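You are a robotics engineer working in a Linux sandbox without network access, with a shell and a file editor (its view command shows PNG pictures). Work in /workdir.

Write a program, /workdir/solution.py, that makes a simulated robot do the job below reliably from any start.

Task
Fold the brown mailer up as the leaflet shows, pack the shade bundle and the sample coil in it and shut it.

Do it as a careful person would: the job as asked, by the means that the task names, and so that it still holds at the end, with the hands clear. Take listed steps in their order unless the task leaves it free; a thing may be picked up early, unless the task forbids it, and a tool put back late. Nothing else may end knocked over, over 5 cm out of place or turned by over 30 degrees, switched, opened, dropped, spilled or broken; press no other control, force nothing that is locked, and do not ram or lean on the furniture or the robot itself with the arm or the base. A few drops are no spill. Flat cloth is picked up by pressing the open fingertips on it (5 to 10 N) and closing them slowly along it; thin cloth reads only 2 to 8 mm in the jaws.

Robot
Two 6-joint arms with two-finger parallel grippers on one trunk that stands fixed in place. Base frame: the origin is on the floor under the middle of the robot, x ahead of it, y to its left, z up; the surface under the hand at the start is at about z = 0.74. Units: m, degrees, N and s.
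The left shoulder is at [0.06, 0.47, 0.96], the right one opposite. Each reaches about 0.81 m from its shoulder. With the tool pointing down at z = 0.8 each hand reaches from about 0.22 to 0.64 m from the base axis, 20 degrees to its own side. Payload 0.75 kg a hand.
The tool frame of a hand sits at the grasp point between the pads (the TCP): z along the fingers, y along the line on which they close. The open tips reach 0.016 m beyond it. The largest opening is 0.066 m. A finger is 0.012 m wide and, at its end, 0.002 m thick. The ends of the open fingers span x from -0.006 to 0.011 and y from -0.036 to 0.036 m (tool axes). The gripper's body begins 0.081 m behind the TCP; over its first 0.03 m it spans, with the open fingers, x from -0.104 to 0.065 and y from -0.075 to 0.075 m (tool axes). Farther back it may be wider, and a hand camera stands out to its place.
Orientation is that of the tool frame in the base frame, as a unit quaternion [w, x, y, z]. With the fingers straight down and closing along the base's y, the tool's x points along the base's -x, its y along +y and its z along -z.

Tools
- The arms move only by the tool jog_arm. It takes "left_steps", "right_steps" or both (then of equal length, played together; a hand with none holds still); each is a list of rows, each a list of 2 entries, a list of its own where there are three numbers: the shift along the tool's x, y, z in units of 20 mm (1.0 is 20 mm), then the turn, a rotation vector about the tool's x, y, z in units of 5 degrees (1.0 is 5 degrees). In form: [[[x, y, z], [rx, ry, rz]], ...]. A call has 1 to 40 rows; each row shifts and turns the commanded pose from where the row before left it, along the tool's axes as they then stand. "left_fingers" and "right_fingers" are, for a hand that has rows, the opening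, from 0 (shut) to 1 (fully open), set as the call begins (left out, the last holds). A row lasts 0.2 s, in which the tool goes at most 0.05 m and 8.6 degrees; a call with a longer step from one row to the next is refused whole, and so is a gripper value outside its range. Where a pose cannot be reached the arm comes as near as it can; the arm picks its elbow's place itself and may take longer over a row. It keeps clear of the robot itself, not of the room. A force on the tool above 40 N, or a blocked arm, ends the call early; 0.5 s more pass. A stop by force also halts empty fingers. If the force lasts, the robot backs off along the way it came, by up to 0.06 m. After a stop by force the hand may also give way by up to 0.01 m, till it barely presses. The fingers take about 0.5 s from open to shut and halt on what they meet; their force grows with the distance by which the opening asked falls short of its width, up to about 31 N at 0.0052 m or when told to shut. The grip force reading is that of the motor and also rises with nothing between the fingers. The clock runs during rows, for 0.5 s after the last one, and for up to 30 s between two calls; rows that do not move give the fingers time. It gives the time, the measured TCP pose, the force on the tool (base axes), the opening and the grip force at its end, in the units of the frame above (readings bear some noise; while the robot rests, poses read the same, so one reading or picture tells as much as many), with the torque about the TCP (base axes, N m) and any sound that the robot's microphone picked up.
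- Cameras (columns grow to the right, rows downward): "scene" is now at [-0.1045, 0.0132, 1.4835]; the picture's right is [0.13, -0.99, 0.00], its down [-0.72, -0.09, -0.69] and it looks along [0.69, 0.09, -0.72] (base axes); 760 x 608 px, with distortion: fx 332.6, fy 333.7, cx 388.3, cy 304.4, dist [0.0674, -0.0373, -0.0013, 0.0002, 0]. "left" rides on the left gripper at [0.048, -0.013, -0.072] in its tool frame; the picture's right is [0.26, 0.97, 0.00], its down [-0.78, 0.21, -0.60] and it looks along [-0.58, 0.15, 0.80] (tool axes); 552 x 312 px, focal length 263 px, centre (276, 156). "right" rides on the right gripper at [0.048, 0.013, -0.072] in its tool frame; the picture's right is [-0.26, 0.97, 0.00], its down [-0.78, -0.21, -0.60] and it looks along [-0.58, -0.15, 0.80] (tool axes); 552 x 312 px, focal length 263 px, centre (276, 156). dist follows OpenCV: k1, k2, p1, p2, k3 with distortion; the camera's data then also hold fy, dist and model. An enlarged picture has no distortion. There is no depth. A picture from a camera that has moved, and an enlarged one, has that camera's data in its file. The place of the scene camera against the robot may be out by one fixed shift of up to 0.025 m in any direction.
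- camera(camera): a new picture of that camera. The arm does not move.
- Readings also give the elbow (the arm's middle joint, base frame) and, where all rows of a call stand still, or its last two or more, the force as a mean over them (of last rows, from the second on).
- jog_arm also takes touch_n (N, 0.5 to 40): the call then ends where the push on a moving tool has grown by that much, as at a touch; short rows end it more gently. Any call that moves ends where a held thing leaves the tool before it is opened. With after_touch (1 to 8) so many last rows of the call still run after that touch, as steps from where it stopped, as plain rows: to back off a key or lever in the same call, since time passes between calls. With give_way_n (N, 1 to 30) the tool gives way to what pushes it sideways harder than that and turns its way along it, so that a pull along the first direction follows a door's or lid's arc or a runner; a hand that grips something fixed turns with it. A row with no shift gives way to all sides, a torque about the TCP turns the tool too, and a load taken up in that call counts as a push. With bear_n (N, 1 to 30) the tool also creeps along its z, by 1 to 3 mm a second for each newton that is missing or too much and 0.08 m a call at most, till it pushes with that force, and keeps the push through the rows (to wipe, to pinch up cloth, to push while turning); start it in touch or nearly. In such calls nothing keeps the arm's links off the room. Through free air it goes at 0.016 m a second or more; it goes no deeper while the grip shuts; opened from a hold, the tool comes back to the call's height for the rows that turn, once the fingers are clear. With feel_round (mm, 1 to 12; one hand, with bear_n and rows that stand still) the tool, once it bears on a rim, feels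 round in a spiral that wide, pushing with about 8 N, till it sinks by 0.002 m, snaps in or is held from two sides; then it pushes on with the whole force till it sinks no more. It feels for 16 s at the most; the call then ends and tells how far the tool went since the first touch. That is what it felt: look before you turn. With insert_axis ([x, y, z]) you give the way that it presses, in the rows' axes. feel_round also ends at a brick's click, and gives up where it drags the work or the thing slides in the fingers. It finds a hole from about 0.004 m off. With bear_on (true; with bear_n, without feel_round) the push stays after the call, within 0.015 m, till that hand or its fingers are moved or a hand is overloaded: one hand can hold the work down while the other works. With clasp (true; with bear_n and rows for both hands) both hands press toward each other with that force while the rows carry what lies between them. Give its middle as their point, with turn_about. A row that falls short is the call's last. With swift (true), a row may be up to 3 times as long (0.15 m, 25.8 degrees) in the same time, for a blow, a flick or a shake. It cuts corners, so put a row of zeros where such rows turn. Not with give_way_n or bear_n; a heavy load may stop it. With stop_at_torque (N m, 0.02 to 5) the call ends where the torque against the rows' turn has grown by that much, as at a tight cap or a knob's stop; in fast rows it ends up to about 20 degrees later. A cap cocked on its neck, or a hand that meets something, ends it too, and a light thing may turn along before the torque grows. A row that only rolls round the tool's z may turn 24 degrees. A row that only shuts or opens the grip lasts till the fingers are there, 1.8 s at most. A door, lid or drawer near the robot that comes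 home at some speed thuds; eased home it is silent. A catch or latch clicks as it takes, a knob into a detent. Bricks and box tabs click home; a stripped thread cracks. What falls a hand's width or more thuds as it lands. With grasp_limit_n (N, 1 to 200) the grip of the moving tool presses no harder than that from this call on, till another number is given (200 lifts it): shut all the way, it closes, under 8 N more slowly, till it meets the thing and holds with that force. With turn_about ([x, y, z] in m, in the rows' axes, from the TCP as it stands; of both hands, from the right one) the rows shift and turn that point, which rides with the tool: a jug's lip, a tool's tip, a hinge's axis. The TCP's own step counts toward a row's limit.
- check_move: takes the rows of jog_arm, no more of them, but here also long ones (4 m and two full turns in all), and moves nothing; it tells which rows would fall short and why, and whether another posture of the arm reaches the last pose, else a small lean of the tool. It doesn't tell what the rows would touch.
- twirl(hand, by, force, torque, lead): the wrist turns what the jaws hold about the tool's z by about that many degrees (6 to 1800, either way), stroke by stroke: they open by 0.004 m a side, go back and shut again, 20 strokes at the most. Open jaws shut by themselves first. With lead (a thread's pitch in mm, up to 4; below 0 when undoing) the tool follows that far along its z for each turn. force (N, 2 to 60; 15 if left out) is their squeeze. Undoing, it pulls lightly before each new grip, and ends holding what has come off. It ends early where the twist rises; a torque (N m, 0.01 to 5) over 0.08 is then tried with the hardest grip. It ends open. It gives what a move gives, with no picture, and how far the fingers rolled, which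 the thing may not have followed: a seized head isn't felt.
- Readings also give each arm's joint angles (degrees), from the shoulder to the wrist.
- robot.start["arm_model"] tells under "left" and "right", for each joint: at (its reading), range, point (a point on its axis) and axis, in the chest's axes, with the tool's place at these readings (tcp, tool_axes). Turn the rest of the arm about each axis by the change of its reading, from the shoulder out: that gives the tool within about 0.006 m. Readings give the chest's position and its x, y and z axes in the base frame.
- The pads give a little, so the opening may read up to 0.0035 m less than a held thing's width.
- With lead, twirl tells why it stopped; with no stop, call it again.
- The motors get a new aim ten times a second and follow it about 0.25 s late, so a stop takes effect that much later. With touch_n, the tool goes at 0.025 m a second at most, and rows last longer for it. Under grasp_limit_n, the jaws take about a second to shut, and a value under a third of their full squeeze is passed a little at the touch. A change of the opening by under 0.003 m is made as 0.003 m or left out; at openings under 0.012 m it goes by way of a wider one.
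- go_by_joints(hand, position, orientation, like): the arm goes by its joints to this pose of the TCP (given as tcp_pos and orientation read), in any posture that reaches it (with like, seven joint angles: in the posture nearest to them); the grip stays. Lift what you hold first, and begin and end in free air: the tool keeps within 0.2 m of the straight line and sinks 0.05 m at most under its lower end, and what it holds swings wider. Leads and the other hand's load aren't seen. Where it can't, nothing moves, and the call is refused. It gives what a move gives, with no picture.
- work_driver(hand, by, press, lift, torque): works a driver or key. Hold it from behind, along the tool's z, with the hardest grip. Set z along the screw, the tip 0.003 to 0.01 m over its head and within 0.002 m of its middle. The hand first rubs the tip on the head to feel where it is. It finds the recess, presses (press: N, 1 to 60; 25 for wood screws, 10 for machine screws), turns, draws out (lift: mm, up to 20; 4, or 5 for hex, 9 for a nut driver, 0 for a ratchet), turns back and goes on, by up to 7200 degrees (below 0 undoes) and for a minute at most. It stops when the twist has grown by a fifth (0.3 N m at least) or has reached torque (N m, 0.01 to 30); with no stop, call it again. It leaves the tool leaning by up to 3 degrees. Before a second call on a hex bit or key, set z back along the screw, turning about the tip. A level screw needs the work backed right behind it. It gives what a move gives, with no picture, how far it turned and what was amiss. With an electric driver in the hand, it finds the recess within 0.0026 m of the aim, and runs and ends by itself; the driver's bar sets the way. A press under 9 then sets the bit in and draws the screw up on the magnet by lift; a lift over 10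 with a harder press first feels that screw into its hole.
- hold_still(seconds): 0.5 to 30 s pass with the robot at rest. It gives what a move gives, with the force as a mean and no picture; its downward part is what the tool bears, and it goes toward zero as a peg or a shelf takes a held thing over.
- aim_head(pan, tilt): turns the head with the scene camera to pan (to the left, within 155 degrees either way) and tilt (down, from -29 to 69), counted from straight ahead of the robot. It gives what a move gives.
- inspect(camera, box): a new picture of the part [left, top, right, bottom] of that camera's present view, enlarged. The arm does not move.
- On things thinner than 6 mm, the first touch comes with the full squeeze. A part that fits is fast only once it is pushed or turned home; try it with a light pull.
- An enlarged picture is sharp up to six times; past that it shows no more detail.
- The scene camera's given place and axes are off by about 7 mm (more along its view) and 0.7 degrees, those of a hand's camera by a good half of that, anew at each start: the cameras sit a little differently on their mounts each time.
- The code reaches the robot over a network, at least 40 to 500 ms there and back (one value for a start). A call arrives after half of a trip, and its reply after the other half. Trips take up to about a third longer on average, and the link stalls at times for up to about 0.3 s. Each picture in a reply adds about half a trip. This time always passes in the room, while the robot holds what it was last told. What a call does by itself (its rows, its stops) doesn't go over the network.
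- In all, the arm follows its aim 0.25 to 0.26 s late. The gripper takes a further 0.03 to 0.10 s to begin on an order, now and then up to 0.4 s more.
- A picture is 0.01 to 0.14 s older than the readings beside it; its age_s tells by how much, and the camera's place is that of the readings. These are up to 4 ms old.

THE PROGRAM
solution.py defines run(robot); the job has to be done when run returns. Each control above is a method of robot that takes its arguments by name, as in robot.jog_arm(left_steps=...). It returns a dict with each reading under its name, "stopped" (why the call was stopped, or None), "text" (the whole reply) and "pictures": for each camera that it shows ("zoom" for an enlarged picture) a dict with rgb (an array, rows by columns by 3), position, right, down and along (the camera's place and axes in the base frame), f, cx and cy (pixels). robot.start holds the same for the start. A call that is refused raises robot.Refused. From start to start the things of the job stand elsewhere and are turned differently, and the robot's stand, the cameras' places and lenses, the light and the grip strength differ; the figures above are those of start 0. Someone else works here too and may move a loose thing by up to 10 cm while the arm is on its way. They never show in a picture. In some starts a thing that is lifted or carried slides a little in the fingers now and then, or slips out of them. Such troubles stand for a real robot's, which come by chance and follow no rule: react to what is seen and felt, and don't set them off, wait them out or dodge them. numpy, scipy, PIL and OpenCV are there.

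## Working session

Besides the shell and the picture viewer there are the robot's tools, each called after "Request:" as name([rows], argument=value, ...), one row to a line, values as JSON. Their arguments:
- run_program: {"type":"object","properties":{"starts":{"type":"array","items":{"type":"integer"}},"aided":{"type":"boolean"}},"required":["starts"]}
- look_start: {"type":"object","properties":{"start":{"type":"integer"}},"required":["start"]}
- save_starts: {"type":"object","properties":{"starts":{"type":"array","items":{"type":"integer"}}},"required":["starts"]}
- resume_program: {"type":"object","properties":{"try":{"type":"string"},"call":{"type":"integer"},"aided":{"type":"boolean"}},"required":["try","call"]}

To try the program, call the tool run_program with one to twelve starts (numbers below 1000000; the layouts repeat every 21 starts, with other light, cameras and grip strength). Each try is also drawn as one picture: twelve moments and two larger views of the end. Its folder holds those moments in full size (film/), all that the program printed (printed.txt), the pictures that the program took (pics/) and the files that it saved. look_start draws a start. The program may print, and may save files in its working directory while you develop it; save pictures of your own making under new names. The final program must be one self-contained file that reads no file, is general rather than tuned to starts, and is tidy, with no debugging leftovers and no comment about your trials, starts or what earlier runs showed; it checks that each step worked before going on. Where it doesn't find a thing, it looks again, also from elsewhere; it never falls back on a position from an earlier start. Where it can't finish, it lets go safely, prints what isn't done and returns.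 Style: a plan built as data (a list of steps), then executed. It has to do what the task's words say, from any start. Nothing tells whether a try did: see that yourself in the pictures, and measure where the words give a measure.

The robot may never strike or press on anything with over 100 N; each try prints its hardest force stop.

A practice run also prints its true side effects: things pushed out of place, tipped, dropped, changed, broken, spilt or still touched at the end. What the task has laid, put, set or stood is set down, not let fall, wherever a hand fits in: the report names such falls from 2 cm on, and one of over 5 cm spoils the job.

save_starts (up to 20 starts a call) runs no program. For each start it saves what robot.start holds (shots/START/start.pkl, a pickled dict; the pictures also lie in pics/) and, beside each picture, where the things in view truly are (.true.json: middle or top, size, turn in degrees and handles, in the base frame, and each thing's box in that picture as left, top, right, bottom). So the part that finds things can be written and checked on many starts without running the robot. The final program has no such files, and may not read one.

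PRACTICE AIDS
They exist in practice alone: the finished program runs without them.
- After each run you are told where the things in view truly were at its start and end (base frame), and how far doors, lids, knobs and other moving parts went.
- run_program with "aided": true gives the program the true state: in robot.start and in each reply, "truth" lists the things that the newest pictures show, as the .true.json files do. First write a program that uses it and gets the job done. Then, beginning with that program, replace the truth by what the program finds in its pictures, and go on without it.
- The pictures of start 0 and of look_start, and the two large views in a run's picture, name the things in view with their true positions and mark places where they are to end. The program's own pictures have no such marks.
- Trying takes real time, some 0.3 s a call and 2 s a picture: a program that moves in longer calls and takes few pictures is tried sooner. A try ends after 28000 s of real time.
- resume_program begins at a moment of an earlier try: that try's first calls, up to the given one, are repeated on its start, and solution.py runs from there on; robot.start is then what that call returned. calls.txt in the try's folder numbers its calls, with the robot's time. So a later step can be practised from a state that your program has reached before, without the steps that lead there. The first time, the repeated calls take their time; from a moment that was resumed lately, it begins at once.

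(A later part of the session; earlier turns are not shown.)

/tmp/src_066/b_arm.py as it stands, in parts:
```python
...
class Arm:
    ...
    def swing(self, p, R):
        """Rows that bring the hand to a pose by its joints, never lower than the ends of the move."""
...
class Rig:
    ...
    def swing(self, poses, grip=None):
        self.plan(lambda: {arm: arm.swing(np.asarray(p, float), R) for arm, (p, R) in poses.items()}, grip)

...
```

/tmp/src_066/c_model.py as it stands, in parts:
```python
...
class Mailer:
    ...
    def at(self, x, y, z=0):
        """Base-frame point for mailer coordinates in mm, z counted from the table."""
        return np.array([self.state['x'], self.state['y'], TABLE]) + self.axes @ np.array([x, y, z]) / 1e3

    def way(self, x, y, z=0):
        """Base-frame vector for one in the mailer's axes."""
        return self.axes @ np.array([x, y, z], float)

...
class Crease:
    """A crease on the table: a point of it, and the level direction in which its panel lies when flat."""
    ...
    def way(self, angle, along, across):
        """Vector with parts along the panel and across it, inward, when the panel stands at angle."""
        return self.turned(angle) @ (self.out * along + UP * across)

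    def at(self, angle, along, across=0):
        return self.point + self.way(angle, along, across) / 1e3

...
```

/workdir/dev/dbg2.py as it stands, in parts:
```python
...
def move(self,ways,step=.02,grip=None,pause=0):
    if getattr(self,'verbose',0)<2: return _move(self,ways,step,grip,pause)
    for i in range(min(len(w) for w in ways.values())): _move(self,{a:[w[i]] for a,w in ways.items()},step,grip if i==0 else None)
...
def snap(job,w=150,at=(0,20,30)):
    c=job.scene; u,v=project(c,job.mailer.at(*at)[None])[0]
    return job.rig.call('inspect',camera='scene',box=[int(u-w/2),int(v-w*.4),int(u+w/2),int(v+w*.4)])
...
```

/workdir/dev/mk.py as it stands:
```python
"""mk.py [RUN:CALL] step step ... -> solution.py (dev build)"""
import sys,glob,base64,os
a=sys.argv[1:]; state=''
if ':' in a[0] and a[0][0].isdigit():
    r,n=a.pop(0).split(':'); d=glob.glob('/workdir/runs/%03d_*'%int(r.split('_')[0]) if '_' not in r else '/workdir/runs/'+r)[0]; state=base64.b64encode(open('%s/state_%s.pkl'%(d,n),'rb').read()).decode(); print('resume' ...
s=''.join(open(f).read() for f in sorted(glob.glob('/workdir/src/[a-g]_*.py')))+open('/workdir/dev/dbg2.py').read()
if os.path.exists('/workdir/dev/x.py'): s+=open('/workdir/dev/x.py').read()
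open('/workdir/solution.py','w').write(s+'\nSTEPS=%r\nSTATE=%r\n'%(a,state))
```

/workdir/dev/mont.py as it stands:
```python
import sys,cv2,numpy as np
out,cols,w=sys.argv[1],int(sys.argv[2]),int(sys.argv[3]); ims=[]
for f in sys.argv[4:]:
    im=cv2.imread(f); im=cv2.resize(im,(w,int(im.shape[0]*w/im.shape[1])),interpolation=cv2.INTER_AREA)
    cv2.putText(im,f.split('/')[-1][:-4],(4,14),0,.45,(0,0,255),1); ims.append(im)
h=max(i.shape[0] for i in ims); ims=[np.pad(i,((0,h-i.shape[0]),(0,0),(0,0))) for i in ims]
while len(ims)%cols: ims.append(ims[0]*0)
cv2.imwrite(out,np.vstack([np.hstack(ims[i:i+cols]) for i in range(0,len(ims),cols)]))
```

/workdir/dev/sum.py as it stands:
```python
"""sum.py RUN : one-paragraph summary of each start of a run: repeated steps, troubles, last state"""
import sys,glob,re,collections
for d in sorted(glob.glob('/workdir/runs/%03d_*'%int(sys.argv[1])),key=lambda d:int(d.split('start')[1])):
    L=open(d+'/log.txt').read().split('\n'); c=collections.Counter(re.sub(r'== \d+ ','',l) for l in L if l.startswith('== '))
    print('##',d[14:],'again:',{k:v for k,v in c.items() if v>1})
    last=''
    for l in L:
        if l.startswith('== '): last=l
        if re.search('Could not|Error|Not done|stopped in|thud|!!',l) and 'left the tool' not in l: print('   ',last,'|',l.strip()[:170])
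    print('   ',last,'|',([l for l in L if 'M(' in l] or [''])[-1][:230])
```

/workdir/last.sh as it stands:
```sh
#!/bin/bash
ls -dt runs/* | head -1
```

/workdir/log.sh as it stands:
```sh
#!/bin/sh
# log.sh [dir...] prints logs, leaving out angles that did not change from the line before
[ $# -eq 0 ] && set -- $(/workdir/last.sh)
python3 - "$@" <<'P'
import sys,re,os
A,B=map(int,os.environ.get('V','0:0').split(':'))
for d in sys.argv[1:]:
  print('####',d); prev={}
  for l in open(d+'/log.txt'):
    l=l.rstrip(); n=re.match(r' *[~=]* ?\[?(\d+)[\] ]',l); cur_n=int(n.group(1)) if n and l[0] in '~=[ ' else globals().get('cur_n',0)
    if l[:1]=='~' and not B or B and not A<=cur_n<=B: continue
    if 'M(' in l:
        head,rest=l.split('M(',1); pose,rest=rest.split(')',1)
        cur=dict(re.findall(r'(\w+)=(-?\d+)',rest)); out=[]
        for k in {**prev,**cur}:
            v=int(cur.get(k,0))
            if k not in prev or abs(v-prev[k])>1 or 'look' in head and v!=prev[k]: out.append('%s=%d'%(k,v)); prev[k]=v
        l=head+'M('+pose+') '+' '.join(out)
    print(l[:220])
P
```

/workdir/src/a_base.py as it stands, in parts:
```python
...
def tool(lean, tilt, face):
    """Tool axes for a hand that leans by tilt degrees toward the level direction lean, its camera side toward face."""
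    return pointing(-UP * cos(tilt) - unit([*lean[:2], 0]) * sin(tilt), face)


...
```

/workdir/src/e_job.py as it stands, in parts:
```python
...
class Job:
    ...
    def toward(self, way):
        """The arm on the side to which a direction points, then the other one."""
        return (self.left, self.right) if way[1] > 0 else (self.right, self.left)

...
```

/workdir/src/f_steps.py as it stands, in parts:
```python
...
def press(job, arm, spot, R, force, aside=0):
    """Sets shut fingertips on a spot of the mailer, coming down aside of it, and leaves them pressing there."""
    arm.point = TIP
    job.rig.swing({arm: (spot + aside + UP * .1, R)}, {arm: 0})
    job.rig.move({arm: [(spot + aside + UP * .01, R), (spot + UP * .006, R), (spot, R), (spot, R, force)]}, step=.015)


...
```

```bash
cd /workdir && python3 dev/sum.py 80
```

```text
## 080_start9 again: {'lay the blank crosswise': 3, 'lift the back wall': 2, 'set the back wall upright': 2}
    == 385 shut the lid | [407] look M(356,-3,-88.8) F=89 B=91 Lid=91 T=88 Lfe=89 Lbe=90 Lo=90 Lt=89 Li=91 Lw=100 Rfe=89 Rbe=90 Ro=90 Rt=87 Ri=92 Rw=99
## 080_start10 again: {'lay the blank crosswise': 2, 'lift the back wall': 2, 'set the back wall upright': 3}
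    == 202 set the back wall upright | Not done: set the back wall upright, and all that follows it.
    == 202 set the back wall upright | [211] look M(356,5,-86.9) F=84 B=80 Lid=-31 Lfe=72 Lbe=90 Rfe=80 Rbe=89
## 080_start11 again: {'lay the blank crosswise': 3, 'lift the back wall': 2, 'fold up the back wall': 2, 'crease the right wing': 2}
    == 136 fold up the back wall | [141] stopped in row 17 (right hand): the force on the tool passed its limit at 40 N (the readings are from after the stop); the commanded pose is now the measured one
    == 136 fold up the back wall | Could not fold up the back wall: a move was stopped: stopped in row 17 (right hand): the force on the tool passed its limit at 40 N (the readings are from after the stop)
    == 403 shut the lid | [425] look M(355,-1,-87.9) F=89 B=91 Lid=91 T=88 Lfe=89 Lbe=90 Lo=90 Lt=88 Li=92 Lw=100 Rfe=89 Rbe=90 Ro=90 Rt=83 Ri=96 Rw=100
## 080_start12 again: {'lay the blank crosswise': 2, 'lift the back wall': 2, 'set the back wall upright': 3}
    == 193 set the back wall upright | Not done: set the back wall upright, and all that follows it.
    == 193 set the back wall upright | [202] look M(358,3,-87.8) F=84 B=84 Lid=-32 T=1 Lfe=82 Lbe=87 Rfe=71 Rbe=88 Rw=1
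```

```bash
cd /workdir && for s in 9 10 11 12; do n=$(grep -m1 'lift the back' runs/080_start$s/log.txt | cut -d' ' -f2); V=$n:$((n+20)) ./log.sh runs/080_start$s | cut -c1-150; done | head -60
```

```text
#### runs/080_start9
[95] look M(353,-44,-3.7) F=84 Lfe=-1 Rfe=-1
== 95 lift the back wall
~[96] r [ -1 -58 131] e[-1 -3 -1] F[-4 -5 0] M(353,-44,-3.7) 
~[97] r [ -1 -56 39] e[-1 -1 1] F[0 0 2] M(353,-44,-3.7) 
~[98] r [ -2 -52 38] e[-2 1 0] F[2 1 4] M(353,-46,-3.7) F=88
~[99] r [ -1 -52 39] e[-2 -3 1] F[-3 -6 1] M(352,-46,-3.4) 
~[100] l [ 1 311 49] e[ 0 -1 -1] F[1 0 2] M(352,-46,-3.7) F=90
~[101] l [ 2 274 7] e[ 0 -3 0] F[-2 1 3] M(352,-46,-3.4) 
~[102] r [ 0 -72 33] e[-1 0 1] F[1 1 2] M(353,-46,-4.0) F=54
~[103] l [ -2 249 8] e[-2 -3 0] F[-4 1 2] M(352,-46,-3.7) 
~[104] r [ -1 -52 39] e[-2 -1 1] F[-4 -4 1] M(352,-45,-3.7) F=90
~[105] r [ 0 -51 39] e[-1 -1 1] F[-1 -4 0] M(352,-45,-3.7) F=84
~[106] r [ 0 -52 139] e[-1 -1 -1] F[ 0 0 -2] M(352,-45,-3.7) 
~[107] r [ 1 10 104] e[0 1 1] F[ 0 -1 1] M(352,-45,-3.7) 
~[108] r [ -1 -13 4] e[-2 2 1] F[ 6 -2 15] M(352,-46,-3.4) F=72
~[109] l [ 0 237 53] e[ 0 -2 -1] F[-1 1 -3] M(352,-46,-3.7) 
~[110] l [ 0 237 55] e[-1 -2 0] F[1 0 1] M(352,-46,-3.7) 
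~[111] l [ 1 173 154] e[-1 -1 0] F[ 5 -3 -2] M(351,-46,-3.7) 
~[112] l [ 0 205 190] e[-1 -2 0] F[ 5 -2 0] M(351,-46,-3.7) 
~[113] r [ 2 -34 136] e[-1 -1 0] F[ 0 2 -2] M(350,-46,-3.7) 
~[114] l [-45 371 229] e[-1 -3 -1] F[ 4 -2 0] r [ -1 -286 229] e[ 1 -2 -1] F[5 2 0] M(350,-46,-3.7) 
[115] look M(350,-46,-3.7) 
== 115 lift the back wall
#### runs/080_start10
[91] look M(355,-43,-3.4) F=84
== 91 lift the back wall
~[92] r [ 0 -56 135] e[ 0 -1 2] F[-4 -6 0] M(355,-43,-3.4) 
~[93] r [ 0 -55 39] e[0 0 2] F[0 0 1] M(355,-43,-3.4) 
~[94] r [ 0 -53 38] e[0 1 1] F[1 3 5] M(355,-44,-3.4) F=88
~[95] r [ -1 -53 39] e[-1 -2 1] F[-3 -5 0] M(355,-43,-3.7) 
~[96] l [ -4 310 51] e[-3 0 1] F[ 1 -1 2] M(355,-43,-3.7 t1) 
~[97] l [ -3 275 8] e[-2 0 1] F[-3 2 4] M(355,-43,-3.7 t1) 
~[98] r [ 0 -74 34] e[-2 -1 1] F[1 1 2] M(352,-43,-3.1 t1) F=55
~[99] l [ 1 250 9] e[-2 0 1] F[-4 2 2] M(352,-43,-3.4 t1) 
~[100] r [ 0 -52 40] e[ 0 -1 2] F[-3 -5 2] M(355,-43,-3.7) F=89
~[101] r [ 1 -53 40] e[ 1 -1 2] F[-3 -6 2] M(355,-43,-3.7) F=84
~[102] r [ 0 -53 140] e[-1 -2 0] F[ 1 1 -2] M(355,-43,-3.7) 
~[103] r [ -1 8 104] e[-1 0 1] F[0 1 1] M(355,-43,-3.7) 
~[104] r [ -1 -14 3] e[-1 2 0] F[ 5 -2 15] M(355,-44,-3.7) F=73
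~[105] l [ -4 237 54] e[-2 0 0] F[ 0 1 -2] M(355,-44,-3.7) 
~[106] l [ -3 236 55] e[-1 -1 0] F[ 1 -1 2] M(355,-44,-3.7) 
~[107] l [ -1 173 153] e[ 0 0 -1] F[ 6 -3 -1] M(355,-44,-3.7) 
~[108] l [ -1 206 189] e[ 0 0 -1] F[ 5 -3 -2] M(355,-44,-3.7) 
~[109] r [ -1 -35 136] e[-2 0 0] F[ 0 -1 -3] M(354,-44,-3.7) 
~[110] l [-49 371 231] e[-1 -1 1] F[ 4 -1 1] r [ -5 -287 231] e[0 0 1] F[4 4 1] M(354,-44,-3.7) 
[111] look M(354,-44,-3.7) F=72
== 111 lift the back wall
#### runs/080_start11
[96] look M(367,-48,5.0) F=86 Lfe=-11 Rfe=-11
== 96 lift the back wall
~[97] r [ -4 -53 133] e[-4 1 0] F[-4 -5 0] M(367,-48,5.3) 
~[98] r [ -1 -52 40] e[-1 2 2] F[1 0 1] M(367,-48,5.3) 
~[99] r [ -1 -52 39] e[-1 2 1] F[1 1 5] M(367,-48,5.6) F=89
~[100] r [ 0 -52 39] e[-1 0 1] F[-5 -6 2] M(366,-48,5.3) 
~[101] l [ 1 309 52] e[0 0 2] F[ 1 -1 2] M(367,-47,5.2) 
~[102] l [ 2 276 8] e[0 2 1] F[-2 1 3] M(367,-47,5.5) 
~[103] r [ 1 -72 35] e[0 1 1] F[2 1 2] M(365,-47,5.5 t1) F=57
~[104] l [ 6 250 8] e[0 1 0] F[-2 3 3] M(365,-48,5.8 t1) Rfe=-9
~[105] r [ 0 -52 39] e[-1 1 1] F[-4 -5 2] M(366,-46,4.9) F=89
```

```bash
cd /workdir && for s in 9 10 12 11; do n=$(grep -m1 'fold up the back' runs/080_start$s/log.txt | cut -d' ' -f2); V=$((n+4)):$((n+14)) ./log.sh runs/080_start$s | cut -c1-130; done | head -70; for s in 9 10 11 12; do grep -h 'look' runs/080_start$s/log.txt | grep -o ' B=[0-9]*' | tr -d '\n'; echo; done
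```

```text
#### runs/080_start9
~[139] l [ -2 136 11] e[-2 1 -1] F[-4 3 2] M(346,-46,-4.9) F=68 B=48 T=2
~[140] l [-11 10 30] e[-9 -5 4] F[-9 17 19] M(347,-50,-5.2) B=147 Lid=-58 Lbe=-26 Rbe=-26
~[142] l [-2 77 42] e[ 0 0 -1] F[ 4 -3 -4] M(347,-50,-4.9) B=94 Lid=-34
~[143] l [ -4 259 147] e[-1 0 -3] F[-1 -1 -3] M(347,-50,-4.9) B=86
~[144] r [ -1 -34 138] e[-1 -1 1] F[ 0 0 -4] M(346,-49,-4.9) 
~[145] l [-49 373 231] e[ 0 -3 1] F[ 1 0 -2] r [ 10 -281 231] e[1 0 1] F[4 3 0] M(346,-49,-4.9) 
[146] look M(346,-49,-4.9) T=1 Lid=-33 Lbe=-25 Rbe=-25
== 146 turn the mailer to face the robot
~[147] r [-29 -66 131] e[-1 -1 1] F[-3 -4 0] M(346,-49,-4.9) 
~[148] r [-31 -65 37] e[-3 0 2] F[1 2 2] M(346,-49,-4.9) 
~[149] r [-31 -52 38] e[-2 2 3] F[1 0 7] M(345,-60,-4.0) F=89 B=82
#### runs/080_start10
~[135] l [ -3 137 12] e[-2 1 0] F[-3 3 2] M(351,-45,-4.3) F=70 B=48 T=1
~[136] l [-12 11 31] e[-10 -4 5] F[-8 16 18] M(352,-48,-4.6) B=144 Lid=-55 Lbe=-18 Rbe=-18
~[137] l [-12 11 30] e[-10 -5 4] F[-5 12 17] M(352,-48,-4.6) Lid=-57 Lbe=-24 Rbe=-24
~[139] l [-3 77 43] e[-1 -1 0] F[ 4 -4 -3] M(352,-48,-4.6) B=92 Lid=-30 Lbe=-14 Rbe=-14
~[140] l [ -7 259 149] e[-3 0 -1] F[ 0 0 -3] M(352,-48,-4.6) B=84
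~[141] r [ -2 -33 137] e[-1 -1 0] F[-1 0 -3] M(352,-48,-4.3) 
~[142] l [-51 375 229] e[-1 0 -1] F[ 0 1 -3] r [ -1 -283 230] e[0 0 0] F[3 3 1] M(352,-48,-4.3) 
[143] look M(352,-48,-4.3) B=83 T=0
== 143 turn the mailer to face the robot
~[144] r [-29 -66 133] e[-1 -2 2] F[-2 -6 0] M(352,-48,-4.3) 
~[145] r [-29 -64 40] e[-1 0 4] F[1 1 2] M(352,-48,-4.3) 
#### runs/080_start12
~[125] l [ -3 135 13] e[-4 0 1] F[-4 3 2] M(348,-44,-3.7) F=71 B=49 Lid=1 T=2
~[126] l [-13 9 31] e[-13 -3 5] F[-8 15 18] M(348,-45,-3.7) B=144 Lid=-55 Lbe=-19 Rbe=-19
~[127] l [-12 8 30] e[-12 -4 4] F[-4 12 16] M(348,-45,-3.7) B=146 Lid=-58 Lbe=-26 Rbe=-26
~[129] l [ 0 76 44] e[-1 0 1] F[ 5 -4 -5] M(347,-46,-3.7) B=93 Lid=-30 Lbe=-14 Rbe=-14
~[130] l [ 0 257 151] e[-2 0 1] F[-1 1 -4] M(347,-46,-3.7) B=84
~[131] r [ 0 -32 135] e[ 0 1 -2] F[-1 -1 -3] M(348,-46,-3.7) 
~[132] l [-44 374 232] e[-2 0 2] F[ 1 0 -4] r [ 2 -282 230] e[2 3 0] F[3 4 0] M(348,-46,-3.7) 
[133] look M(348,-46,-3.7) B=83 T=1
== 133 turn the mailer to face the robot
~[134] r [-27 -62 131] e[1 1 0] F[-3 -6 0] M(348,-46,-3.7) 
~[135] r [-26 -62 37] e[2 2 1] F[1 1 2] M(348,-46,-3.7) 
#### runs/080_start11
~[140] l [ -1 136 11] e[ 0 1 -1] F[-3 3 2] M(361,-47,4.9) F=68 B=49 T=2 Lfe=-8 Rfe=-8
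  [141] stopped in row 17 (right hand): the force on the tool passed its limit at 40 N (the readings are from after the stop); the
~[141] l [-10 19 36] e[-8 1 10] F[ 2 -2 1] M(364,-53,5.8) B=134 Lid=-42 Lbe=-1 Rbe=-1
Could not fold up the back wall: a move was stopped: stopped in row 17 (right hand): the force on the tool passed its limit at 40 
~[142] l [-13 27 40] e[-1 0 4] F[ 0 2 -1] M(368,-60,6.4) B=125 Lid=-32
~[143] l [ -9 67 134] e[4 0 8] F[ 3 -4 -4] M(370,-65,6.2) B=96 Lid=-17
~[145] r [-9 1 6] e[1 1 2] F[ 0 0 -3] M(373,-66,5.6 t2) B=92
~[146] r [ -8 22 146] e[ 2 4 10] F[-2 0 -3] M(376,-102,6.1) B=80
~[148] l [ -1 432 229] e[ 0 -1 -1] F[ 4 -3 0] r [ -69 -225 230] e[ 1 -2 0] F[4 2 0] M(376,-101,6.0) B=64
[149] look M(376,-101,6.0) F=69 T=1 Lid=-16
== 149 fold up the back wall
~[150] r [ -1 6 103] e[-1 -2 0] F[-5 -3 0] M(376,-101,5.9) 
 B=39 B=86 B=82 B=80 B=80 B=76 B=76 B=76 B=76 B=76 B=78 B=87 B=82 B=88 B=88 B=88 B=88 B=89 B=89 B=89 B=89 B=89 B=90 B=90 B=90 B=90 B=90 B=89 B=90 B=90 B=91
 B=38 B=83 B=80 B=79 B=79 B=74 B=74 B=74 B=74 B=72 B=78 B=80 B=80 B=80
 B=39 B=64 B=85 B=81 B=80 B=80 B=76 B=76 B=76 B=76 B=76 B=86 B=82 B=88 B=88 B=88 B=89 B=89 B=89 B=89 B=89 B=89 B=90 B=90 B=89 B=90 B=90 B=90 B=90 B=90 B=90 B=91
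 B=38 B=83 B=79 B=78 B=78 B=73 B=73 B=74 B=74 B=74 B=77 B=82 B=84 B=84
```

```bash
cd /workdir && V=145:211 ./log.sh runs/080_start10 | grep -E 'B=|==|F=[0-9]' | cut -c1-130
```

```text
~[145] r [-29 -64 40] e[-1 0 4] F[1 1 2] M(352,-48,-4.3) F=70 B=83 Lid=-30 Lbe=-14 Rbe=-14
~[146] r [-28 -54 41] e[-2 2 5] F[0 1 4] M(350,-55,-4.0) F=86 B=81
~[147] r [-28 -53 41] e[ 0 -3 3] F[-2 -5 3] M(352,-50,-4.6) F=89
~[149] r [-28 -53 40] e[ 1 -1 2] F[1 0 1] M(366,-1,-90.0) F=84
[152] look M(366,-1,-90.0) B=80
== 152 fold in the left front ear
~[155] r [ 43 -53 40] e[ 1 -1 3] F[ 4 -3 2] M(363,-1,-90.0) F=89
[158] look M(364,-1,-90.0) B=79 Lid=-31
[164] look M(362,-1,-89.4) F=88
== 164 fold in the left back ear
~[167] l [-56 36 18] e[1 1 2] F[-3 -3 2] M(362,-1,-89.4) B=74 Lbe=160
[170] look M(361,0,-89.1) F=89 Lid=-30 Rbe=-13 Lfe=72
== 170 fold in the right front ear
~[171] r [ 43 -50 39] e[ 1 -1 1] F[ 0 -1 -4] M(361,0,-89.1) F=84
~[177] l [-43 -54 39] e[ 1 -1 1] F[-4 -3 1] M(359,-1,-88.8) F=89
== 186 fold in the right back ear
~[189] r [59 37 21] e[1 2 4] F[ 3 -3 2] M(357,1,-89.1) B=72 Rbe=158
== 192 set the back wall upright
~[194] r [91 55 29] e[10 8 3] F[2 9 1] M(358,4,-87.2) B=89 Rw=-15
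~[195] r [195 39 70] e[0 1 0] F[-1 4 -4] M(358,4,-86.9) B=78 Rw=-2
== 197 set the back wall upright
~[199] r [87 55 24] e[ 9 3 -2] F[ 4 7 -4] M(358,5,-86.3 t1) F=91 B=92
~[200] r [191 51 71] e[0 0 1] F[-2 5 -4] M(357,5,-86.9) B=80 Rw=0
[202] look M(357,4,-86.9) F=90
== 202 set the back wall upright
~[204] r [87 57 26] e[10 4 0] F[ 3 9 -4] M(356,5,-86.6 t2) F=93 B=87
~[205] r [193 50 72] e[ 2 -1 2] F[-1 4 -3] M(356,5,-86.9) F=90 B=80
~[208] l [-39 -47 38] e[0 0 0] F[ 0 0 -2] M(356,5,-86.9) F=84
```

```bash
cd /workdir && ls runs/080_start10/state* | tr '\n' ' '; python3 dev/mk.py 080_start10:192 'roll_side(job,job.right)!' park look 'seat_side(job,job.right)!' park look
```

```text
runs/080_start10/state_111.pkl runs/080_start10/state_131.pkl runs/080_start10/state_143.pkl runs/080_start10/state_152.pkl runs/080_start10/state_164.pkl runs/080_start10/state_170.pkl runs/080_start10/state_186.pkl runs/080_start10/state_192.pkl runs/080_start10/state_197.pkl runs/080_start10/state_202.pkl runs/080_start10/state_207.pkl runs/080_start10/state_45.pkl runs/080_start10/state_56.pkl runs/080_start10/state_6.pkl runs/080_start10/state_67.pkl runs/080_start10/state_71.pkl runs/080_start10/state_75.pkl runs/080_start10/state_91.pkl resume runs/080_start10 192
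```

Request:
resume_program(try="runs/080_start10", call=192, aided=true)

```text
start 10: the program ran to its end; ended at 557 s after 33 calls; force stops 0; side effects: mailer front is still touched; picture: runs/081_start10/film.png
truly, at the start (base frame, m): brown mailer middle [0.341, -0.02, 0.741], turned -39.0 degrees; shade bundle middle [0.369, -0.254, 0.748], turned -65.0 degrees; brown mailer inside top [0.344, -0.017, 0.743], turned -39.0 degrees; sample coil middle [0.433, 0.377, 0.749], turned 45.0 degrees; brown mailer left lid wing middle [0.363, 0.17, 0.741], turned to 0.0 degrees (shut 90.0, open 0.0); brown mailer right front ear middle [0.378, -0.153, 0.741], turned to -0.0 degrees (shut 90.0, open 0.0); brown mailer right outer wall middle [0.437, -0.098, 0.741], turned to -0.0 degrees (shut 90.0, open 0.0); brown mailer right wall top middle [0.462, -0.119, 0.741], turned to -0.0 degrees (shut 90.0, open 0.0); brown mailer left back ear middle [0.305, 0.113, 0.741], turned to 0.0 degrees (shut 90.0, open 0.0); brown mailer right inner wall middle [0.487, -0.139, 0.741], turned to -0.0 degrees (shut 90.0, open 0.0); brown mailer lid middle [0.443, 0.104, 0.741], turned to -0.0 degrees (shut 90.0, open 0.0); brown mailer tuck flap middle [0.491, 0.163, 0.741], turned to -0.0 degrees (shut 90.0, open 0.0); brown mailer front wall middle [0.29, -0.083, 0.741], turned to 0.0 degrees (shut 90.0, open 0.0); brown mailer back wall middle [0.393, 0.043, 0.741], turned to -0.0 degrees (shut 90.0, open 0.0); brown mailer right back ear middle [0.479, -0.03, 0.741], turned to 0.0 degrees (shut 90.0, open 0.0); brown mailer left outer wall middle [0.246, 0.058, 0.741], turned to -0.0 degrees (shut 90.0, open 0.0)
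truly, at the end (base frame, m): brown mailer middle [0.357, 0.003, 0.741], turned -88.0 degrees; shade bundle middle [0.53, -0.299, 0.748], turned -65.0 degrees; brown mailer inside top [0.361, 0.003, 0.743], turned -88.0 degrees; sample coil middle [0.504, 0.379, 0.749], turned 45.0 degrees; brown mailer left front ear middle [0.323, 0.099, 0.77], turned to 71.6 degrees (shut 90.0, open 0.0); brown mailer front wall middle [0.305, 0.001, 0.771], turned to 88.6 degrees (shut 90.0, open 0.0); brown mailer right inner wall middle [0.361, -0.102, 0.805], turned to 73.2 degrees (shut 90.0, open 0.0); brown mailer left back ear middle [0.39, 0.094, 0.774], turned to 89.7 degrees (shut 90.0, open 0.0); brown mailer left outer wall middle [0.353, 0.126, 0.742], turned to 0.5 degrees (shut 90.0, open 0.0); brown mailer right wall top middle [0.362, -0.128, 0.791], turned to 33.3 degrees (shut 90.0, open 0.0); brown mailer right lid wing middle [0.461, -0.097, 0.835], turned to 0.4 degrees (shut 90.0, open 0.0); brown mailer left wall top middle [0.351, 0.159, 0.742], turned to 0.0 degrees (shut 90.0, open 0.0); brown mailer back wall middle [0.416, 0.005, 0.77], turned to 76.5 degrees (shut 90.0, open 0.0); brown mailer right back ear middle [0.397, -0.086, 0.774], turned to 88.0 degrees (shut 90.0, open 0.0); brown mailer right front ear middle [0.331, -0.088, 0.77], turned to 90.0 degrees (shut 90.0, open 0.0); brown mailer right outer wall middle [0.362, -0.109, 0.764], turned to 50.5 degrees (shut 90.0, open 0.0)
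truly, parts that move: brown mailer left lid wing turns from 90 (shut) to 0 (open) degrees: 0 at the start, 0 to 0.3 on the way, 0.2 at the end; brown mailer right front ear turns from 90 (shut) to 0 (open) degrees: -0 at the start, -13 to 162.2 on the way, 90 at the end; brown mailer right outer wall turns from 90 (shut) to 0 (open) degrees: -0 at the start, -0 to 90.5 on the way, 50.5 at the end; brown mailer right wall top turns from 90 (shut) to 0 (open) degrees: -0 at the start, -0 to 66.9 on the way, 33.3 at the end; brown mailer left back ear turns from 90 (shut) to 0 (open) degrees: 0 at the start, -27.9 to 159.8 on the way, 89.7 at the end; brown mailer right inner wall turns from 90 (shut) to 0 (open) degrees: -0 at the start, -0 to 123.9 on the way, 73.2 at the end; brown mailer lid turns from 90 (shut) to 0 (open) degrees: -0 at the start, -59.4 to 9.6 on the way, -30.5 at the end; brown mailer tuck flap turns from 90 (shut) to 0 (open) degrees: -0 at the start, -0 to 24.3 on the way, 0.8 at the end
```

```bash
cd /workdir && ./log.sh | cut -c1-140
```

```text
#### runs/081_start10
== roll_side(job,job.right)
[193] r [239 -14 72] e[ 1 -2 2] F[0 0 2] M(356,1,-89.7) F=89 B=72 Lid=-30 Lfe=72 Lbe=90 Rfe=80 Rbe=89
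[194] l [-43 -51 73] e[-1 -1 -1] F[ 0 0 -2] r [237 -18 10] e[ 0 -1 3] F[ 0 -3 3] M(357,0,-88.8 t20) F=71
[195] r [216 -19 8] e[5 2 1] F[ 5 -3 2] M(359,2,-88.2 t20) Ro=1
[196] l [-42 -53 40] e[-2 4 2] F[-4 0 4] r [212 -18 14] e[ 6 2 -2] F[ 4 0 -3] M(365,4,-88.2 t1) F=90 Ro=8 Rt=6 Ri=6
[197] l [-42 -55 38] e[-3 4 0] F[0 6 8] M(365,4,-88.2) F=88
[198] r [155 -18 90] e[ 2 -1 1] F[ 2 -1 -4] M(364,5,-87.5) Rfe=84 Ro=49 Rt=10 Ri=10
[199] r [125 -18 102] e[ 0 -3 2] F[ 4 -4 2] M(363,5,-87.5) Rfe=87 Ro=69 Rt=8 Ri=7
[200] r [ 99 -18 103] e[ 0 -4 2] F[ 4 -3 1] M(363,5,-87.5) Rfe=89 Ro=84
[201] r [ 76 -15 99] e[ 2 -2 2] F[ 5 -4 3] M(363,5,-87.5) Ro=90 Rt=16 Ri=13
[202] r [ 58 -14 88] e[ 0 -2 3] F[ 4 -3 3] M(363,5,-87.5) Rbe=93 Rt=41
[203] r [ 52 -14 75] e[-1 -2 3] F[ 4 -4 4] M(363,5,-87.5) Rbe=96 Rt=59
[204] r [ 52 -13 60] e[ 0 -1 2] F[ 5 -4 4] M(363,5,-87.5) Rbe=94 Rt=67 Ri=30
[205] r [ 56 -13 49] e[ 1 -1 3] F[ 4 -4 5] M(363,5,-87.5) Rbe=98 Rt=58 Ri=60
[206] r [ 63 -13 37] e[0 0 3] F[ 3 -3 2] M(363,5,-87.5) Rbe=89 Ro=88 Rt=60 Ri=79
[207] r [ 98 -15 24] e[-2 -1 5] F[ 4 -2 3] M(363,6,-87.2) Rt=52 Ri=99
[208] r [ 96 -15 17] e[-4 0 7] F[-2 0 6] M(363,6,-87.2) Rt=50 Ri=105
[209] r [ 95 -14 17] e[-5 0 7] F[-6 3 0] M(362,6,-87.2) Ro=90 Ri=113
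[210] r [ 95 -14 16] e[-4 -4 4] F[-4 1 -1] M(360,4,-87.9) Rt=54 Ri=124
gap 0.01
[211] r [ 94 -14 16] e[-4 -4 4] F[-4 0 -2] M(360,4,-87.8) B=74
[212] r [ 94 -13 16] e[-5 -4 4] F[-2 0 11] M(359,4,-87.8) 
[213] r [ 94 -13 16] e[-4 -4 4] F[-2 -1 12] M(359,4,-87.8) 
[214] r [ 94 -13 16] e[-5 -4 4] F[-6 3 16] M(359,4,-87.8) 
[215] r [ 94 -13 15] e[-4 -4 3] F[-4 0 17] M(359,4,-87.8) 
[216] r [ 95 -15 10] e[-3 -5 -2] F[-6 2 14] M(359,4,-87.6) Rt=56
[217] r [ 94 -15 11] e[-3 -6 2] F[-1 -3 -4] M(359,3,-87.5) B=76 Ri=122
[218] r [ 93 -15 14] e[-5 -5 5] F[-3 -2 0] M(359,4,-86.9) Rt=50
[219] r [ 92 -14 15] e[-7 -4 6] F[-2 -1 -2] M(359,4,-86.9) Rt=42 Ri=119
[220] r [ 96 -17 139] e[2 0 0] F[ 1 0 -2] M(358,3,-87.8) Rbe=86 Ro=52 Rt=33 Ri=73
   saved 220
== park
   saved 221
== look
[222] look M(358,3,-88.0) F=89 Rfe=90
   saved 222
== seat_side(job,job.right)
[223] r [ 88 0 112] e[1 0 2] F[ 6 -4 0] M(358,3,-87.8) 
[224] r [88 0 64] e[ 1 -1 2] F[-2 4 18] M(357,3,-87.8) Ro=50 Ri=84
[225] r [ 90 0 140] e[ 1 -1 0] F[-1 1 -2] M(357,3,-87.8) Rbe=88 Ri=73
"solution.py", line 1313, in run
    job.rig.verbose=s.count('!'); s=s.strip('!'); print('==',s); eval(s if '(' in s else s+'(job)',{**globals(),'job':job}); save(job,job.ri
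                                                                 ~~~~^^^^^^^^^^^^^^^^^^^^^^^^^^^^^^^^^^^^^^^^^^^^^^^^^^^^^^
  File "<string>", line 1, in <module>
  File "solution.py", line 958, in seat_side
    raise Trouble('the tab did not click')
<run_path>.Trouble: the tab did not click
```

```bash
cd /workdir && python3 dev/mk.py 080_start10:202 'roll_side(job,job.right)!' park look 'seat_side(job,job.right)!' park look
```

```text
resume runs/080_start10 202
```

Request:
resume_program(try="runs/080_start10", call=202, aided=true)

```text
start 10: the program ran to its end; ended at 579 s after 33 calls; force stops 0; side effects: mailer front is still touched; picture: runs/082_start10/film.png
truly, at the start (base frame, m): brown mailer middle [0.341, -0.02, 0.741], turned -39.0 degrees; shade bundle middle [0.369, -0.254, 0.748], turned -65.0 degrees; brown mailer inside top [0.344, -0.017, 0.743], turned -39.0 degrees; sample coil middle [0.433, 0.377, 0.749], turned 45.0 degrees; brown mailer left lid wing middle [0.363, 0.17, 0.741], turned to 0.0 degrees (shut 90.0, open 0.0); brown mailer right front ear middle [0.378, -0.153, 0.741], turned to -0.0 degrees (shut 90.0, open 0.0); brown mailer right outer wall middle [0.437, -0.098, 0.741], turned to -0.0 degrees (shut 90.0, open 0.0); brown mailer right wall top middle [0.462, -0.119, 0.741], turned to -0.0 degrees (shut 90.0, open 0.0); brown mailer left back ear middle [0.305, 0.113, 0.741], turned to 0.0 degrees (shut 90.0, open 0.0); brown mailer right inner wall middle [0.487, -0.139, 0.741], turned to -0.0 degrees (shut 90.0, open 0.0); brown mailer lid middle [0.443, 0.104, 0.741], turned to -0.0 degrees (shut 90.0, open 0.0); brown mailer tuck flap middle [0.491, 0.163, 0.741], turned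 to -0.0 degrees (shut 90.0, open 0.0); brown mailer front wall middle [0.29, -0.083, 0.741], turned to 0.0 degrees (shut 90.0, open 0.0); brown mailer back wall middle [0.393, 0.043, 0.741], turned to -0.0 degrees (shut 90.0, open 0.0); brown mailer right back ear middle [0.479, -0.03, 0.741], turned to 0.0 degrees (shut 90.0, open 0.0); brown mailer left outer wall middle [0.246, 0.058, 0.741], turned to -0.0 degrees (shut 90.0, open 0.0)
truly, at the end (base frame, m): brown mailer middle [0.357, 0.003, 0.742], turned -88.0 degrees; shade bundle middle [0.53, -0.299, 0.748], turned -65.0 degrees; brown mailer inside top [0.361, 0.003, 0.743], turned -88.0 degrees; brown mailer left front ear middle [0.324, 0.099, 0.77], turned to 71.7 degrees (shut 90.0, open 0.0); brown mailer front wall middle [0.305, 0.001, 0.771], turned to 88.7 degrees (shut 90.0, open 0.0); brown mailer right inner wall middle [0.361, -0.102, 0.805], turned to 67.0 degrees (shut 90.0, open 0.0); brown mailer left back ear middle [0.388, 0.094, 0.773], turned to 89.6 degrees (shut 90.0, open 0.0); brown mailer left outer wall middle [0.354, 0.126, 0.742], turned to 0.7 degrees (shut 90.0, open 0.0); brown mailer right lid wing middle [0.453, -0.098, 0.839], turned to 0.6 degrees (shut 90.0, open 0.0); brown mailer right wall top middle [0.361, -0.128, 0.791], turned to 39.0 degrees (shut 90.0, open 0.0); brown mailer back wall middle [0.413, 0.005, 0.771], turned to 81.4 degrees (shut 90.0, open 0.0); brown mailer left wall top middle [0.353, 0.159, 0.742], turned to 0.0 degrees (shut 90.0, open 0.0); brown mailer right back ear middle [0.394, -0.087, 0.773], turned to 86.1 degrees (shut 90.0, open 0.0); brown mailer right front ear middle [0.331, -0.088, 0.77], turned to 89.4 degrees (shut 90.0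, open 0.0); brown mailer right outer wall middle [0.361, -0.109, 0.764], turned to 50.4 degrees (shut 90.0, open 0.0); brown mailer lid middle [0.45, 0.006, 0.838], turned to -31.2 degrees (shut 90.0, open 0.0)
truly, parts that move: brown mailer left lid wing turns from 90 (shut) to 0 (open) degrees: 0 at the start, 0 to 0.2 on the way, 0.2 at the end; brown mailer right front ear turns from 90 (shut) to 0 (open) degrees: -0 at the start, -0 to 90.1 on the way, 89.4 at the end; brown mailer right outer wall turns from 90 (shut) to 0 (open) degrees: -0 at the start, -0 to 90.4 on the way, 50.4 at the end; brown mailer right wall top turns from 90 (shut) to 0 (open) degrees: -0 at the start, -0 to 74.2 on the way, 39 at the end; brown mailer left back ear turns from 90 (shut) to 0 (open) degrees: 0 at the start, 0 to 89.8 on the way, 89.6 at the end; brown mailer right inner wall turns from 90 (shut) to 0 (open) degrees: -0 at the start, -0 to 113.3 on the way, 67 at the end; brown mailer lid turns from 90 (shut) to 0 (open) degrees: -0 at the start, -35.9 to -0 on the way, -31.2 at the end; brown mailer tuck flap turns from 90 (shut) to 0 (open) degrees: -0 at the start, -0 to -0 on the way, -0 at the end
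```

```bash
cd /workdir && ./log.sh | cut -c1-140 | head -40
```

```text
#### runs/082_start10
== roll_side(job,job.right)
[203] r [239 -11 72] e[ 1 -1 2] F[0 0 2] M(356,4,-87.2) F=90 B=80 Lid=-31 Lfe=72 Lbe=90 Rfe=80 Rbe=89
[204] l [-44 -51 72] e[-1 -3 -2] F[ 0 0 -3] r [235 -9 10] e[ 1 -2 3] F[ 0 -3 3] M(357,0,-88.2 t18) F=72
[205] r [217 -9 8] e[8 3 1] F[ 7 -3 2] M(360,3,-87.8 t19) Lo=1
[206] l [-42 -53 38] e[-5 3 0] F[-5 0 4] r [213 -7 15] e[ 7 3 -1] F[ 6 0 -2] M(364,6,-87.9) F=90 B=78 Ro=5 Rt=8 Ri=8
[207] l [-42 -54 37] e[-5 4 -1] F[-3 4 12] M(364,6,-87.9) 
[208] r [153 -7 90] e[2 1 0] F[ 4 -1 -1] M(363,6,-87.5) F=88 Rfe=83 Ro=37 Rt=26 Ri=19
[209] r [122 -11 102] e[-1 -3 2] F[ 4 -4 1] M(363,6,-87.5) Rfe=86 Ro=62 Rt=20 Ri=13
[210] r [ 98 -11 103] e[ 0 -3 2] F[ 4 -4 1] M(363,6,-87.5) Rfe=88 Ro=77 Rt=18
[211] r [73 -9 99] e[ 0 -1 3] F[ 4 -3 2] M(363,6,-87.5) Rfe=90 Ro=90 Rt=20
[212] r [58 -9 88] e[1 0 3] F[ 5 -3 3] M(363,6,-87.5) Rt=37 Ri=18
[213] r [51 -9 76] e[0 0 3] F[ 3 -3 3] M(363,6,-87.5) Rt=52 Ri=22
[214] r [52 -8 61] e[2 1 3] F[ 3 -4 3] M(363,6,-87.5) Rbe=91 Rt=64 Ri=31
[215] r [55 -8 49] e[2 1 4] F[ 3 -4 5] M(363,6,-87.5) Rbe=99 Rt=69 Ri=46
[216] r [63 -8 37] e[3 1 3] F[ 4 -3 3] M(363,6,-87.2) Rbe=89 Ro=88 Rt=74 Ri=64
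[217] r [97 -8 23] e[0 1 4] F[ 3 -3 3] M(363,6,-87.2) Ri=77
[218] r [97 -8 13] e[0 1 3] F[ 0 -1 4] M(363,6,-87.2) Rt=71 Ri=88
[219] r [97 -7 10] e[0 0 0] F[-6 4 -3] M(362,6,-87.6) B=80 Ri=101
[220] r [95 -6 11] e[-1 -1 -1] F[-7 4 -3] M(360,4,-87.6) Ro=90 Rt=68 Ri=112
gap 0.0087
[221] r [95 -7 11] e[ 0 -3 -1] F[-7 2 -2] M(360,4,-87.8) 
[222] r [96 -7 10] e[ 0 -4 -2] F[-4 2 6] M(359,4,-88.2) 
[223] r [96 -7 10] e[ 0 -4 -2] F[-4 2 8] M(359,4,-88.2) 
[224] r [95 -7 10] e[ 0 -4 -2] F[-7 4 11] M(359,3,-88.2) 
[225] r [95 -7 10] e[ 0 -4 -2] F[-6 2 13] M(359,3,-88.2) 
[226] r [95 -7 10] e[ 0 -4 -2] F[-5 3 15] M(359,3,-88.2) 
[227] r [95 -8 11] e[ 0 -2 3] F[ 4 -4 -3] M(360,4,-87.2 t1) 
[228] r [95 -4 13] e[-1 1 4] F[ 1 -2 0] M(359,4,-87.6) Rt=64
[229] r [92 -2 13] e[-3 2 4] F[-4 2 -3] M(359,4,-87.6) Rt=61 Ri=102
[230] r [ 94 -9 140] e[2 2 0] F[ 0 0 -2] M(358,3,-88.2) Ro=52 Rt=39 Ri=67
   saved 230
== park
   saved 231
== look
[232] look M(358,3,-88.2) F=89 B=81 Rfe=89 Rbe=88 Lo=0
   saved 232
== seat_side(job,job.right)
[233] r [ 88 1 112] e[1 0 2] F[ 5 -4 0] M(358,3,-88.5) 
[234] r [88 1 63] e[ 1 -1 1] F[-4 3 17] M(357,3,-88.5) Rbe=86 Ro=50 Ri=79
```

```bash
cd /workdir && V=136:141 ./log.sh runs/080_start11 | cut -c1-150;  V=131:137 ./log.sh runs/080_start10 | cut -c1-150; cat >> dev/x.py <<'E'

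def rb_test(job):
    m = job.mailer
    worker, holder = job.toward(m.way(0, 1))
    crease = Crease(m.at(0, 51.5, 1.4), m.way(0, 1))
    press(job, holder, m.at(0, -17, 3), tool(-crease.out, 22, crease.out), m.way(0, 5, -22), m.way(0, .025))
    R = tool(crease.out, 44, -crease.out)
    job.rig.swing({worker: (m.at(0, 250, 170), R)}, {worker: 0})
    job.rig.move({worker: [(m.at(0, 240, 12), R), (m.at(0, 135, 12), R)]})
    for t,force in ((65, 4), (90, 7), (112, 11), (122,13),(130, 14), (141, 15), (152, 15)):
        job.rig.move({worker: [(crease.at(t, 47, -3), R, crease.way(t, 0, force))],holder:[(*holder.aim,holder.push)]}, .01)
        if t in(112,130,152): snap(job,170,(0,0,90))
E
python3 dev/mk.py 080_start11:136 'rb_test!'
```

```text
#### runs/080_start11
[136] look M(361,-47,5.0) F=70 B=39 T=2 Lfe=-8 Rfe=-8
== 136 fold up the back wall
~[137] r [ -3 7 105] e[-3 -1 2] F[-4 -4 0] M(361,-47,4.9) 
~[138] r [ -2 -18 4] e[-2 -1 1] F[ 3 -3 15] M(361,-47,4.9) F=68
~[139] l [ 0 252 169] e[ 0 2 -1] F[1 1 3] M(361,-47,4.9) 
~[140] l [ -1 136 11] e[ 0 1 -1] F[-3 3 2] M(361,-47,4.9) B=49
  [141] stopped in row 17 (right hand): the force on the tool passed its limit at 40 N (the readings are from after the stop); the commanded pose is n
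~[141] l [-10 19 36] e[-8 1 10] F[ 2 -2 1] M(364,-53,5.8) B=134 Lid=-42 Lbe=-1 Rbe=-1
Could not fold up the back wall: a move was stopped: stopped in row 17 (right hand): the force on the tool passed its limit at 40 N (the readings are 
#### runs/080_start10
[131] look M(351,-44,-4.0) F=72 B=38 T=1
== 131 fold up the back wall
~[132] r [ -2 7 106] e[-2 -1 3] F[-3 -5 1] M(351,-44,-4.0) 
~[133] r [ -2 -17 3] e[-2 -1 0] F[ 4 -1 15] M(351,-45,-4.3) F=70
~[134] l [ -1 250 171] e[ 0 -1 1] F[1 0 3] M(351,-45,-4.3) 
~[135] l [ -3 137 12] e[-2 1 0] F[-3 3 2] M(351,-45,-4.3) B=48
~[136] l [-12 11 31] e[-10 -4 5] F[-8 16 18] M(352,-48,-4.6) B=144 Lid=-55 Lbe=-18 Rbe=-18
~[137] l [-12 11 30] e[-10 -5 4] F[-5 12 17] M(352,-48,-4.6) Lid=-57 Lbe=-24 Rbe=-24
resume runs/080_start11 136
```

Request:
resume_program(try="runs/080_start11", call=136, aided=true)

```text
start 11: the program ran to its end; ended at 397 s after 14 calls; force stops 0; side effects: mailer is still touched; mailer back is still touched; mailer lid is still touched; picture: runs/083_start11/film.png
truly, at the start (base frame, m): brown mailer middle [0.485, 0.015, 0.741], turned 73.0 degrees; shade bundle middle [0.377, -0.266, 0.748], turned 27.0 degrees; brown mailer inside top [0.481, 0.016, 0.743], turned 73.0 degrees; sample coil middle [0.35, 0.295, 0.749], turned -9.0 degrees; brown mailer right lid wing middle [0.361, 0.16, 0.741], turned to 0.0 degrees (shut 90.0, open 0.0); brown mailer right back ear middle [0.441, 0.145, 0.741], turned to 0.0 degrees (shut 90.0, open 0.0); brown mailer right wall top middle [0.53, 0.164, 0.741], turned to -0.0 degrees (shut 90.0, open 0.0); brown mailer right inner wall middle [0.539, 0.195, 0.741], turned to -0.0 degrees (shut 90.0, open 0.0); brown mailer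 right outer wall middle [0.52, 0.133, 0.741], turned to -0.0 degrees (shut 90.0, open 0.0); brown mailer lid middle [0.331, 0.061, 0.741], turned to -0.0 degrees (shut 90.0, open 0.0); brown mailer back wall middle [0.407, 0.038, 0.741], turned to -0.0 degrees (shut 90.0, open 0.0); brown mailer left back ear middle [0.377, -0.07, 0.741], turned to 0.0 degrees (shut 90.0, open 0.0); brown mailer left lid wing middle [0.302, -0.039, 0.741], turned to 0.0 degrees (shut 90.0, open 0.0); brown mailer tuck flap middle [0.259, 0.082, 0.741], turned to -0.0 degrees (shut 90.0, open 0.0); brown mailer left wall top middle [0.441, -0.134, 0.741], turned to -0.0 degrees (shut 90.0, open 0.0); brown mailer left inner wall middle [0.432, -0.165, 0.741], turned to -0.0 degrees (shut 90.0, open 0.0)
truly, at the end (base frame, m): brown mailer middle [0.361, -0.048, 0.741], turned 5.0 degrees; shade bundle middle [0.529, -0.299, 0.748], turned 27.0 degrees; brown mailer inside top [0.361, -0.044, 0.743], turned 5.0 degrees; sample coil middle [0.503, 0.299, 0.749], turned -9.0 degrees; brown mailer back wall middle [0.359, -0.021, 0.758], turned to 147.1 degrees (shut 90.0, open 0.0); brown mailer front wall middle [0.367, -0.11, 0.769], turned to 68.4 degrees (shut 90.0, open 0.0); brown mailer lid middle [0.361, -0.045, 0.823], turned to -58.0 degrees (shut 90.0, open 0.0); brown mailer left back ear middle [0.249, -0.024, 0.766], turned to -27.9 degrees (shut 90.0, open 0.0); brown mailer left lid wing middle [0.258, -0.054, 0.824], turned to 0.2 degrees (shut 90.0, open 0.0); brown mailer left front ear middle [0.255, -0.122, 0.766], turned to -7.7 degrees (shut 90.0, open 0.0); brown mailer right back ear middle [0.468, -0.005, 0.766], turned to -27.9 degrees (shut 90.0, open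 0.0); brown mailer left outer wall middle [0.239, -0.059, 0.741], turned to 0.0 degrees (shut 90.0, open 0.0); brown mailer tuck flap middle [0.361, -0.045, 0.899], turned to 1.5 degrees (shut 90.0, open 0.0); brown mailer right front ear middle [0.479, -0.103, 0.766], turned to -7.7 degrees (shut 90.0, open 0.0); brown mailer right lid wing middle [0.464, -0.036, 0.824], turned to 0.6 degrees (shut 90.0, open 0.0); brown mailer right outer wall middle [0.484, -0.037, 0.741], turned to 0.0 degrees (shut 90.0, open 0.0)
truly, parts that move: brown mailer right lid wing turns from 90 (shut) to 0 (open) degrees: 0 at the start, 0 to 0.7 on the way, 0.6 at the end; brown mailer right back ear turns from 90 (shut) to 0 (open) degrees: 0 at the start, -27.9 to 0.7 on the way, -27.9 at the end; brown mailer right wall top turns from 90 (shut) to 0 (open) degrees: -0 at the start, -0 to -0 on the way, 0 at the end; brown mailer right inner wall turns from 90 (shut) to 0 (open) degrees: -0 at the start, -0 to -0 on the way, 0 at the end; brown mailer right outer wall turns from 90 (shut) to 0 (open) degrees: -0 at the start, -0 to 0.9 on the way, 0 at the end; brown mailer lid turns from 90 (shut) to 0 (open) degrees: -0 at the start, -58 to 9.1 on the way, -58 at the end; brown mailer back wall turns from 90 (shut) to 0 (open) degrees: -0 at the start, -0.6 to 147.1 on the way, 147.1 at the end; brown mailer left back ear turns from 90 (shut) to 0 (open) degrees: 0 at the start, -27.9 to 0.2 on the way, -27.9 at the end
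```

```bash
cd /workdir && ./log.sh | cut -c1-160 | head -40; d=$(./last.sh); ls $d/pics/*zoom.png; python3 dev/mont.py /tmp/m.png 3 520 $d/pics/*zoom.png
```

```text
#### runs/083_start11
== rb_test
[137] r [ -4 7 105] e[-4 -1 2] F[-4 -4 0] M(361,-47,4.9) F=70 B=39 T=2 Lfe=-8 Rfe=-8
[138] r [ -3 -18 4] e[-3 -1 1] F[ 4 -2 14] M(361,-47,4.9) F=68
[139] l [ -1 252 169] e[ 0 2 -1] F[ 2 -1 2] M(361,-47,4.9) 
[140] l [ -1 136 11] e[-1 1 -1] F[-3 5 2] M(361,-47,4.9) B=49
[141] l [-3 71 45] e[-3 -3 2] F[-2 5 0] r [ -3 -18 4] e[-3 -1 1] F[ 2 -3 16] M(361,-47,4.9) B=74 Lid=2
[142] l [-5 51 51] e[-5 -3 2] F[-1 8 3] r [ -3 -18 4] e[-3 -1 1] F[ 2 -2 16] M(361,-47,4.9) B=96
[143] l [-9 32 48] e[-9 -4 2] F[-4 10 5] r [ -3 -18 4] e[-3 -1 1] F[ 3 -3 15] M(361,-47,4.9) B=115 Lid=-6
[145] l [-9 26 45] e[-9 -3 2] F[-4 13 8] r [ -3 -18 4] e[-3 -1 1] F[ 3 -3 14] M(361,-47,4.9) B=122 Lid=-18
[146] l [-9 21 41] e[-9 -3 2] F[-3 11 10] r [ -3 -18 4] e[-3 -1 1] F[ 3 -3 16] M(361,-47,4.9) B=129 Lid=-29
[148] l [-9 15 36] e[-9 -2 2] F[-5 16 14] r [ -3 -18 4] e[-3 -1 1] F[ 3 -2 16] M(361,-47,4.9) B=137 Lid=-44 Lbe=-4 Rbe=-4
[149] l [-8 11 31] e[-9 -1 5] F[-9 21 23] r [ -2 -18 3] e[-2 -2 0] F[ 2 -5 17] M(361,-48,4.9) B=144 Lid=-54 Lbe=-18 Rbe=-18
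   saved 150
runs/083_start11/pics/173_zoom.png
runs/083_start11/pics/182_zoom.png
runs/083_start11/pics/185_zoom.png
runs/083_start11/pics/188_zoom.png
```

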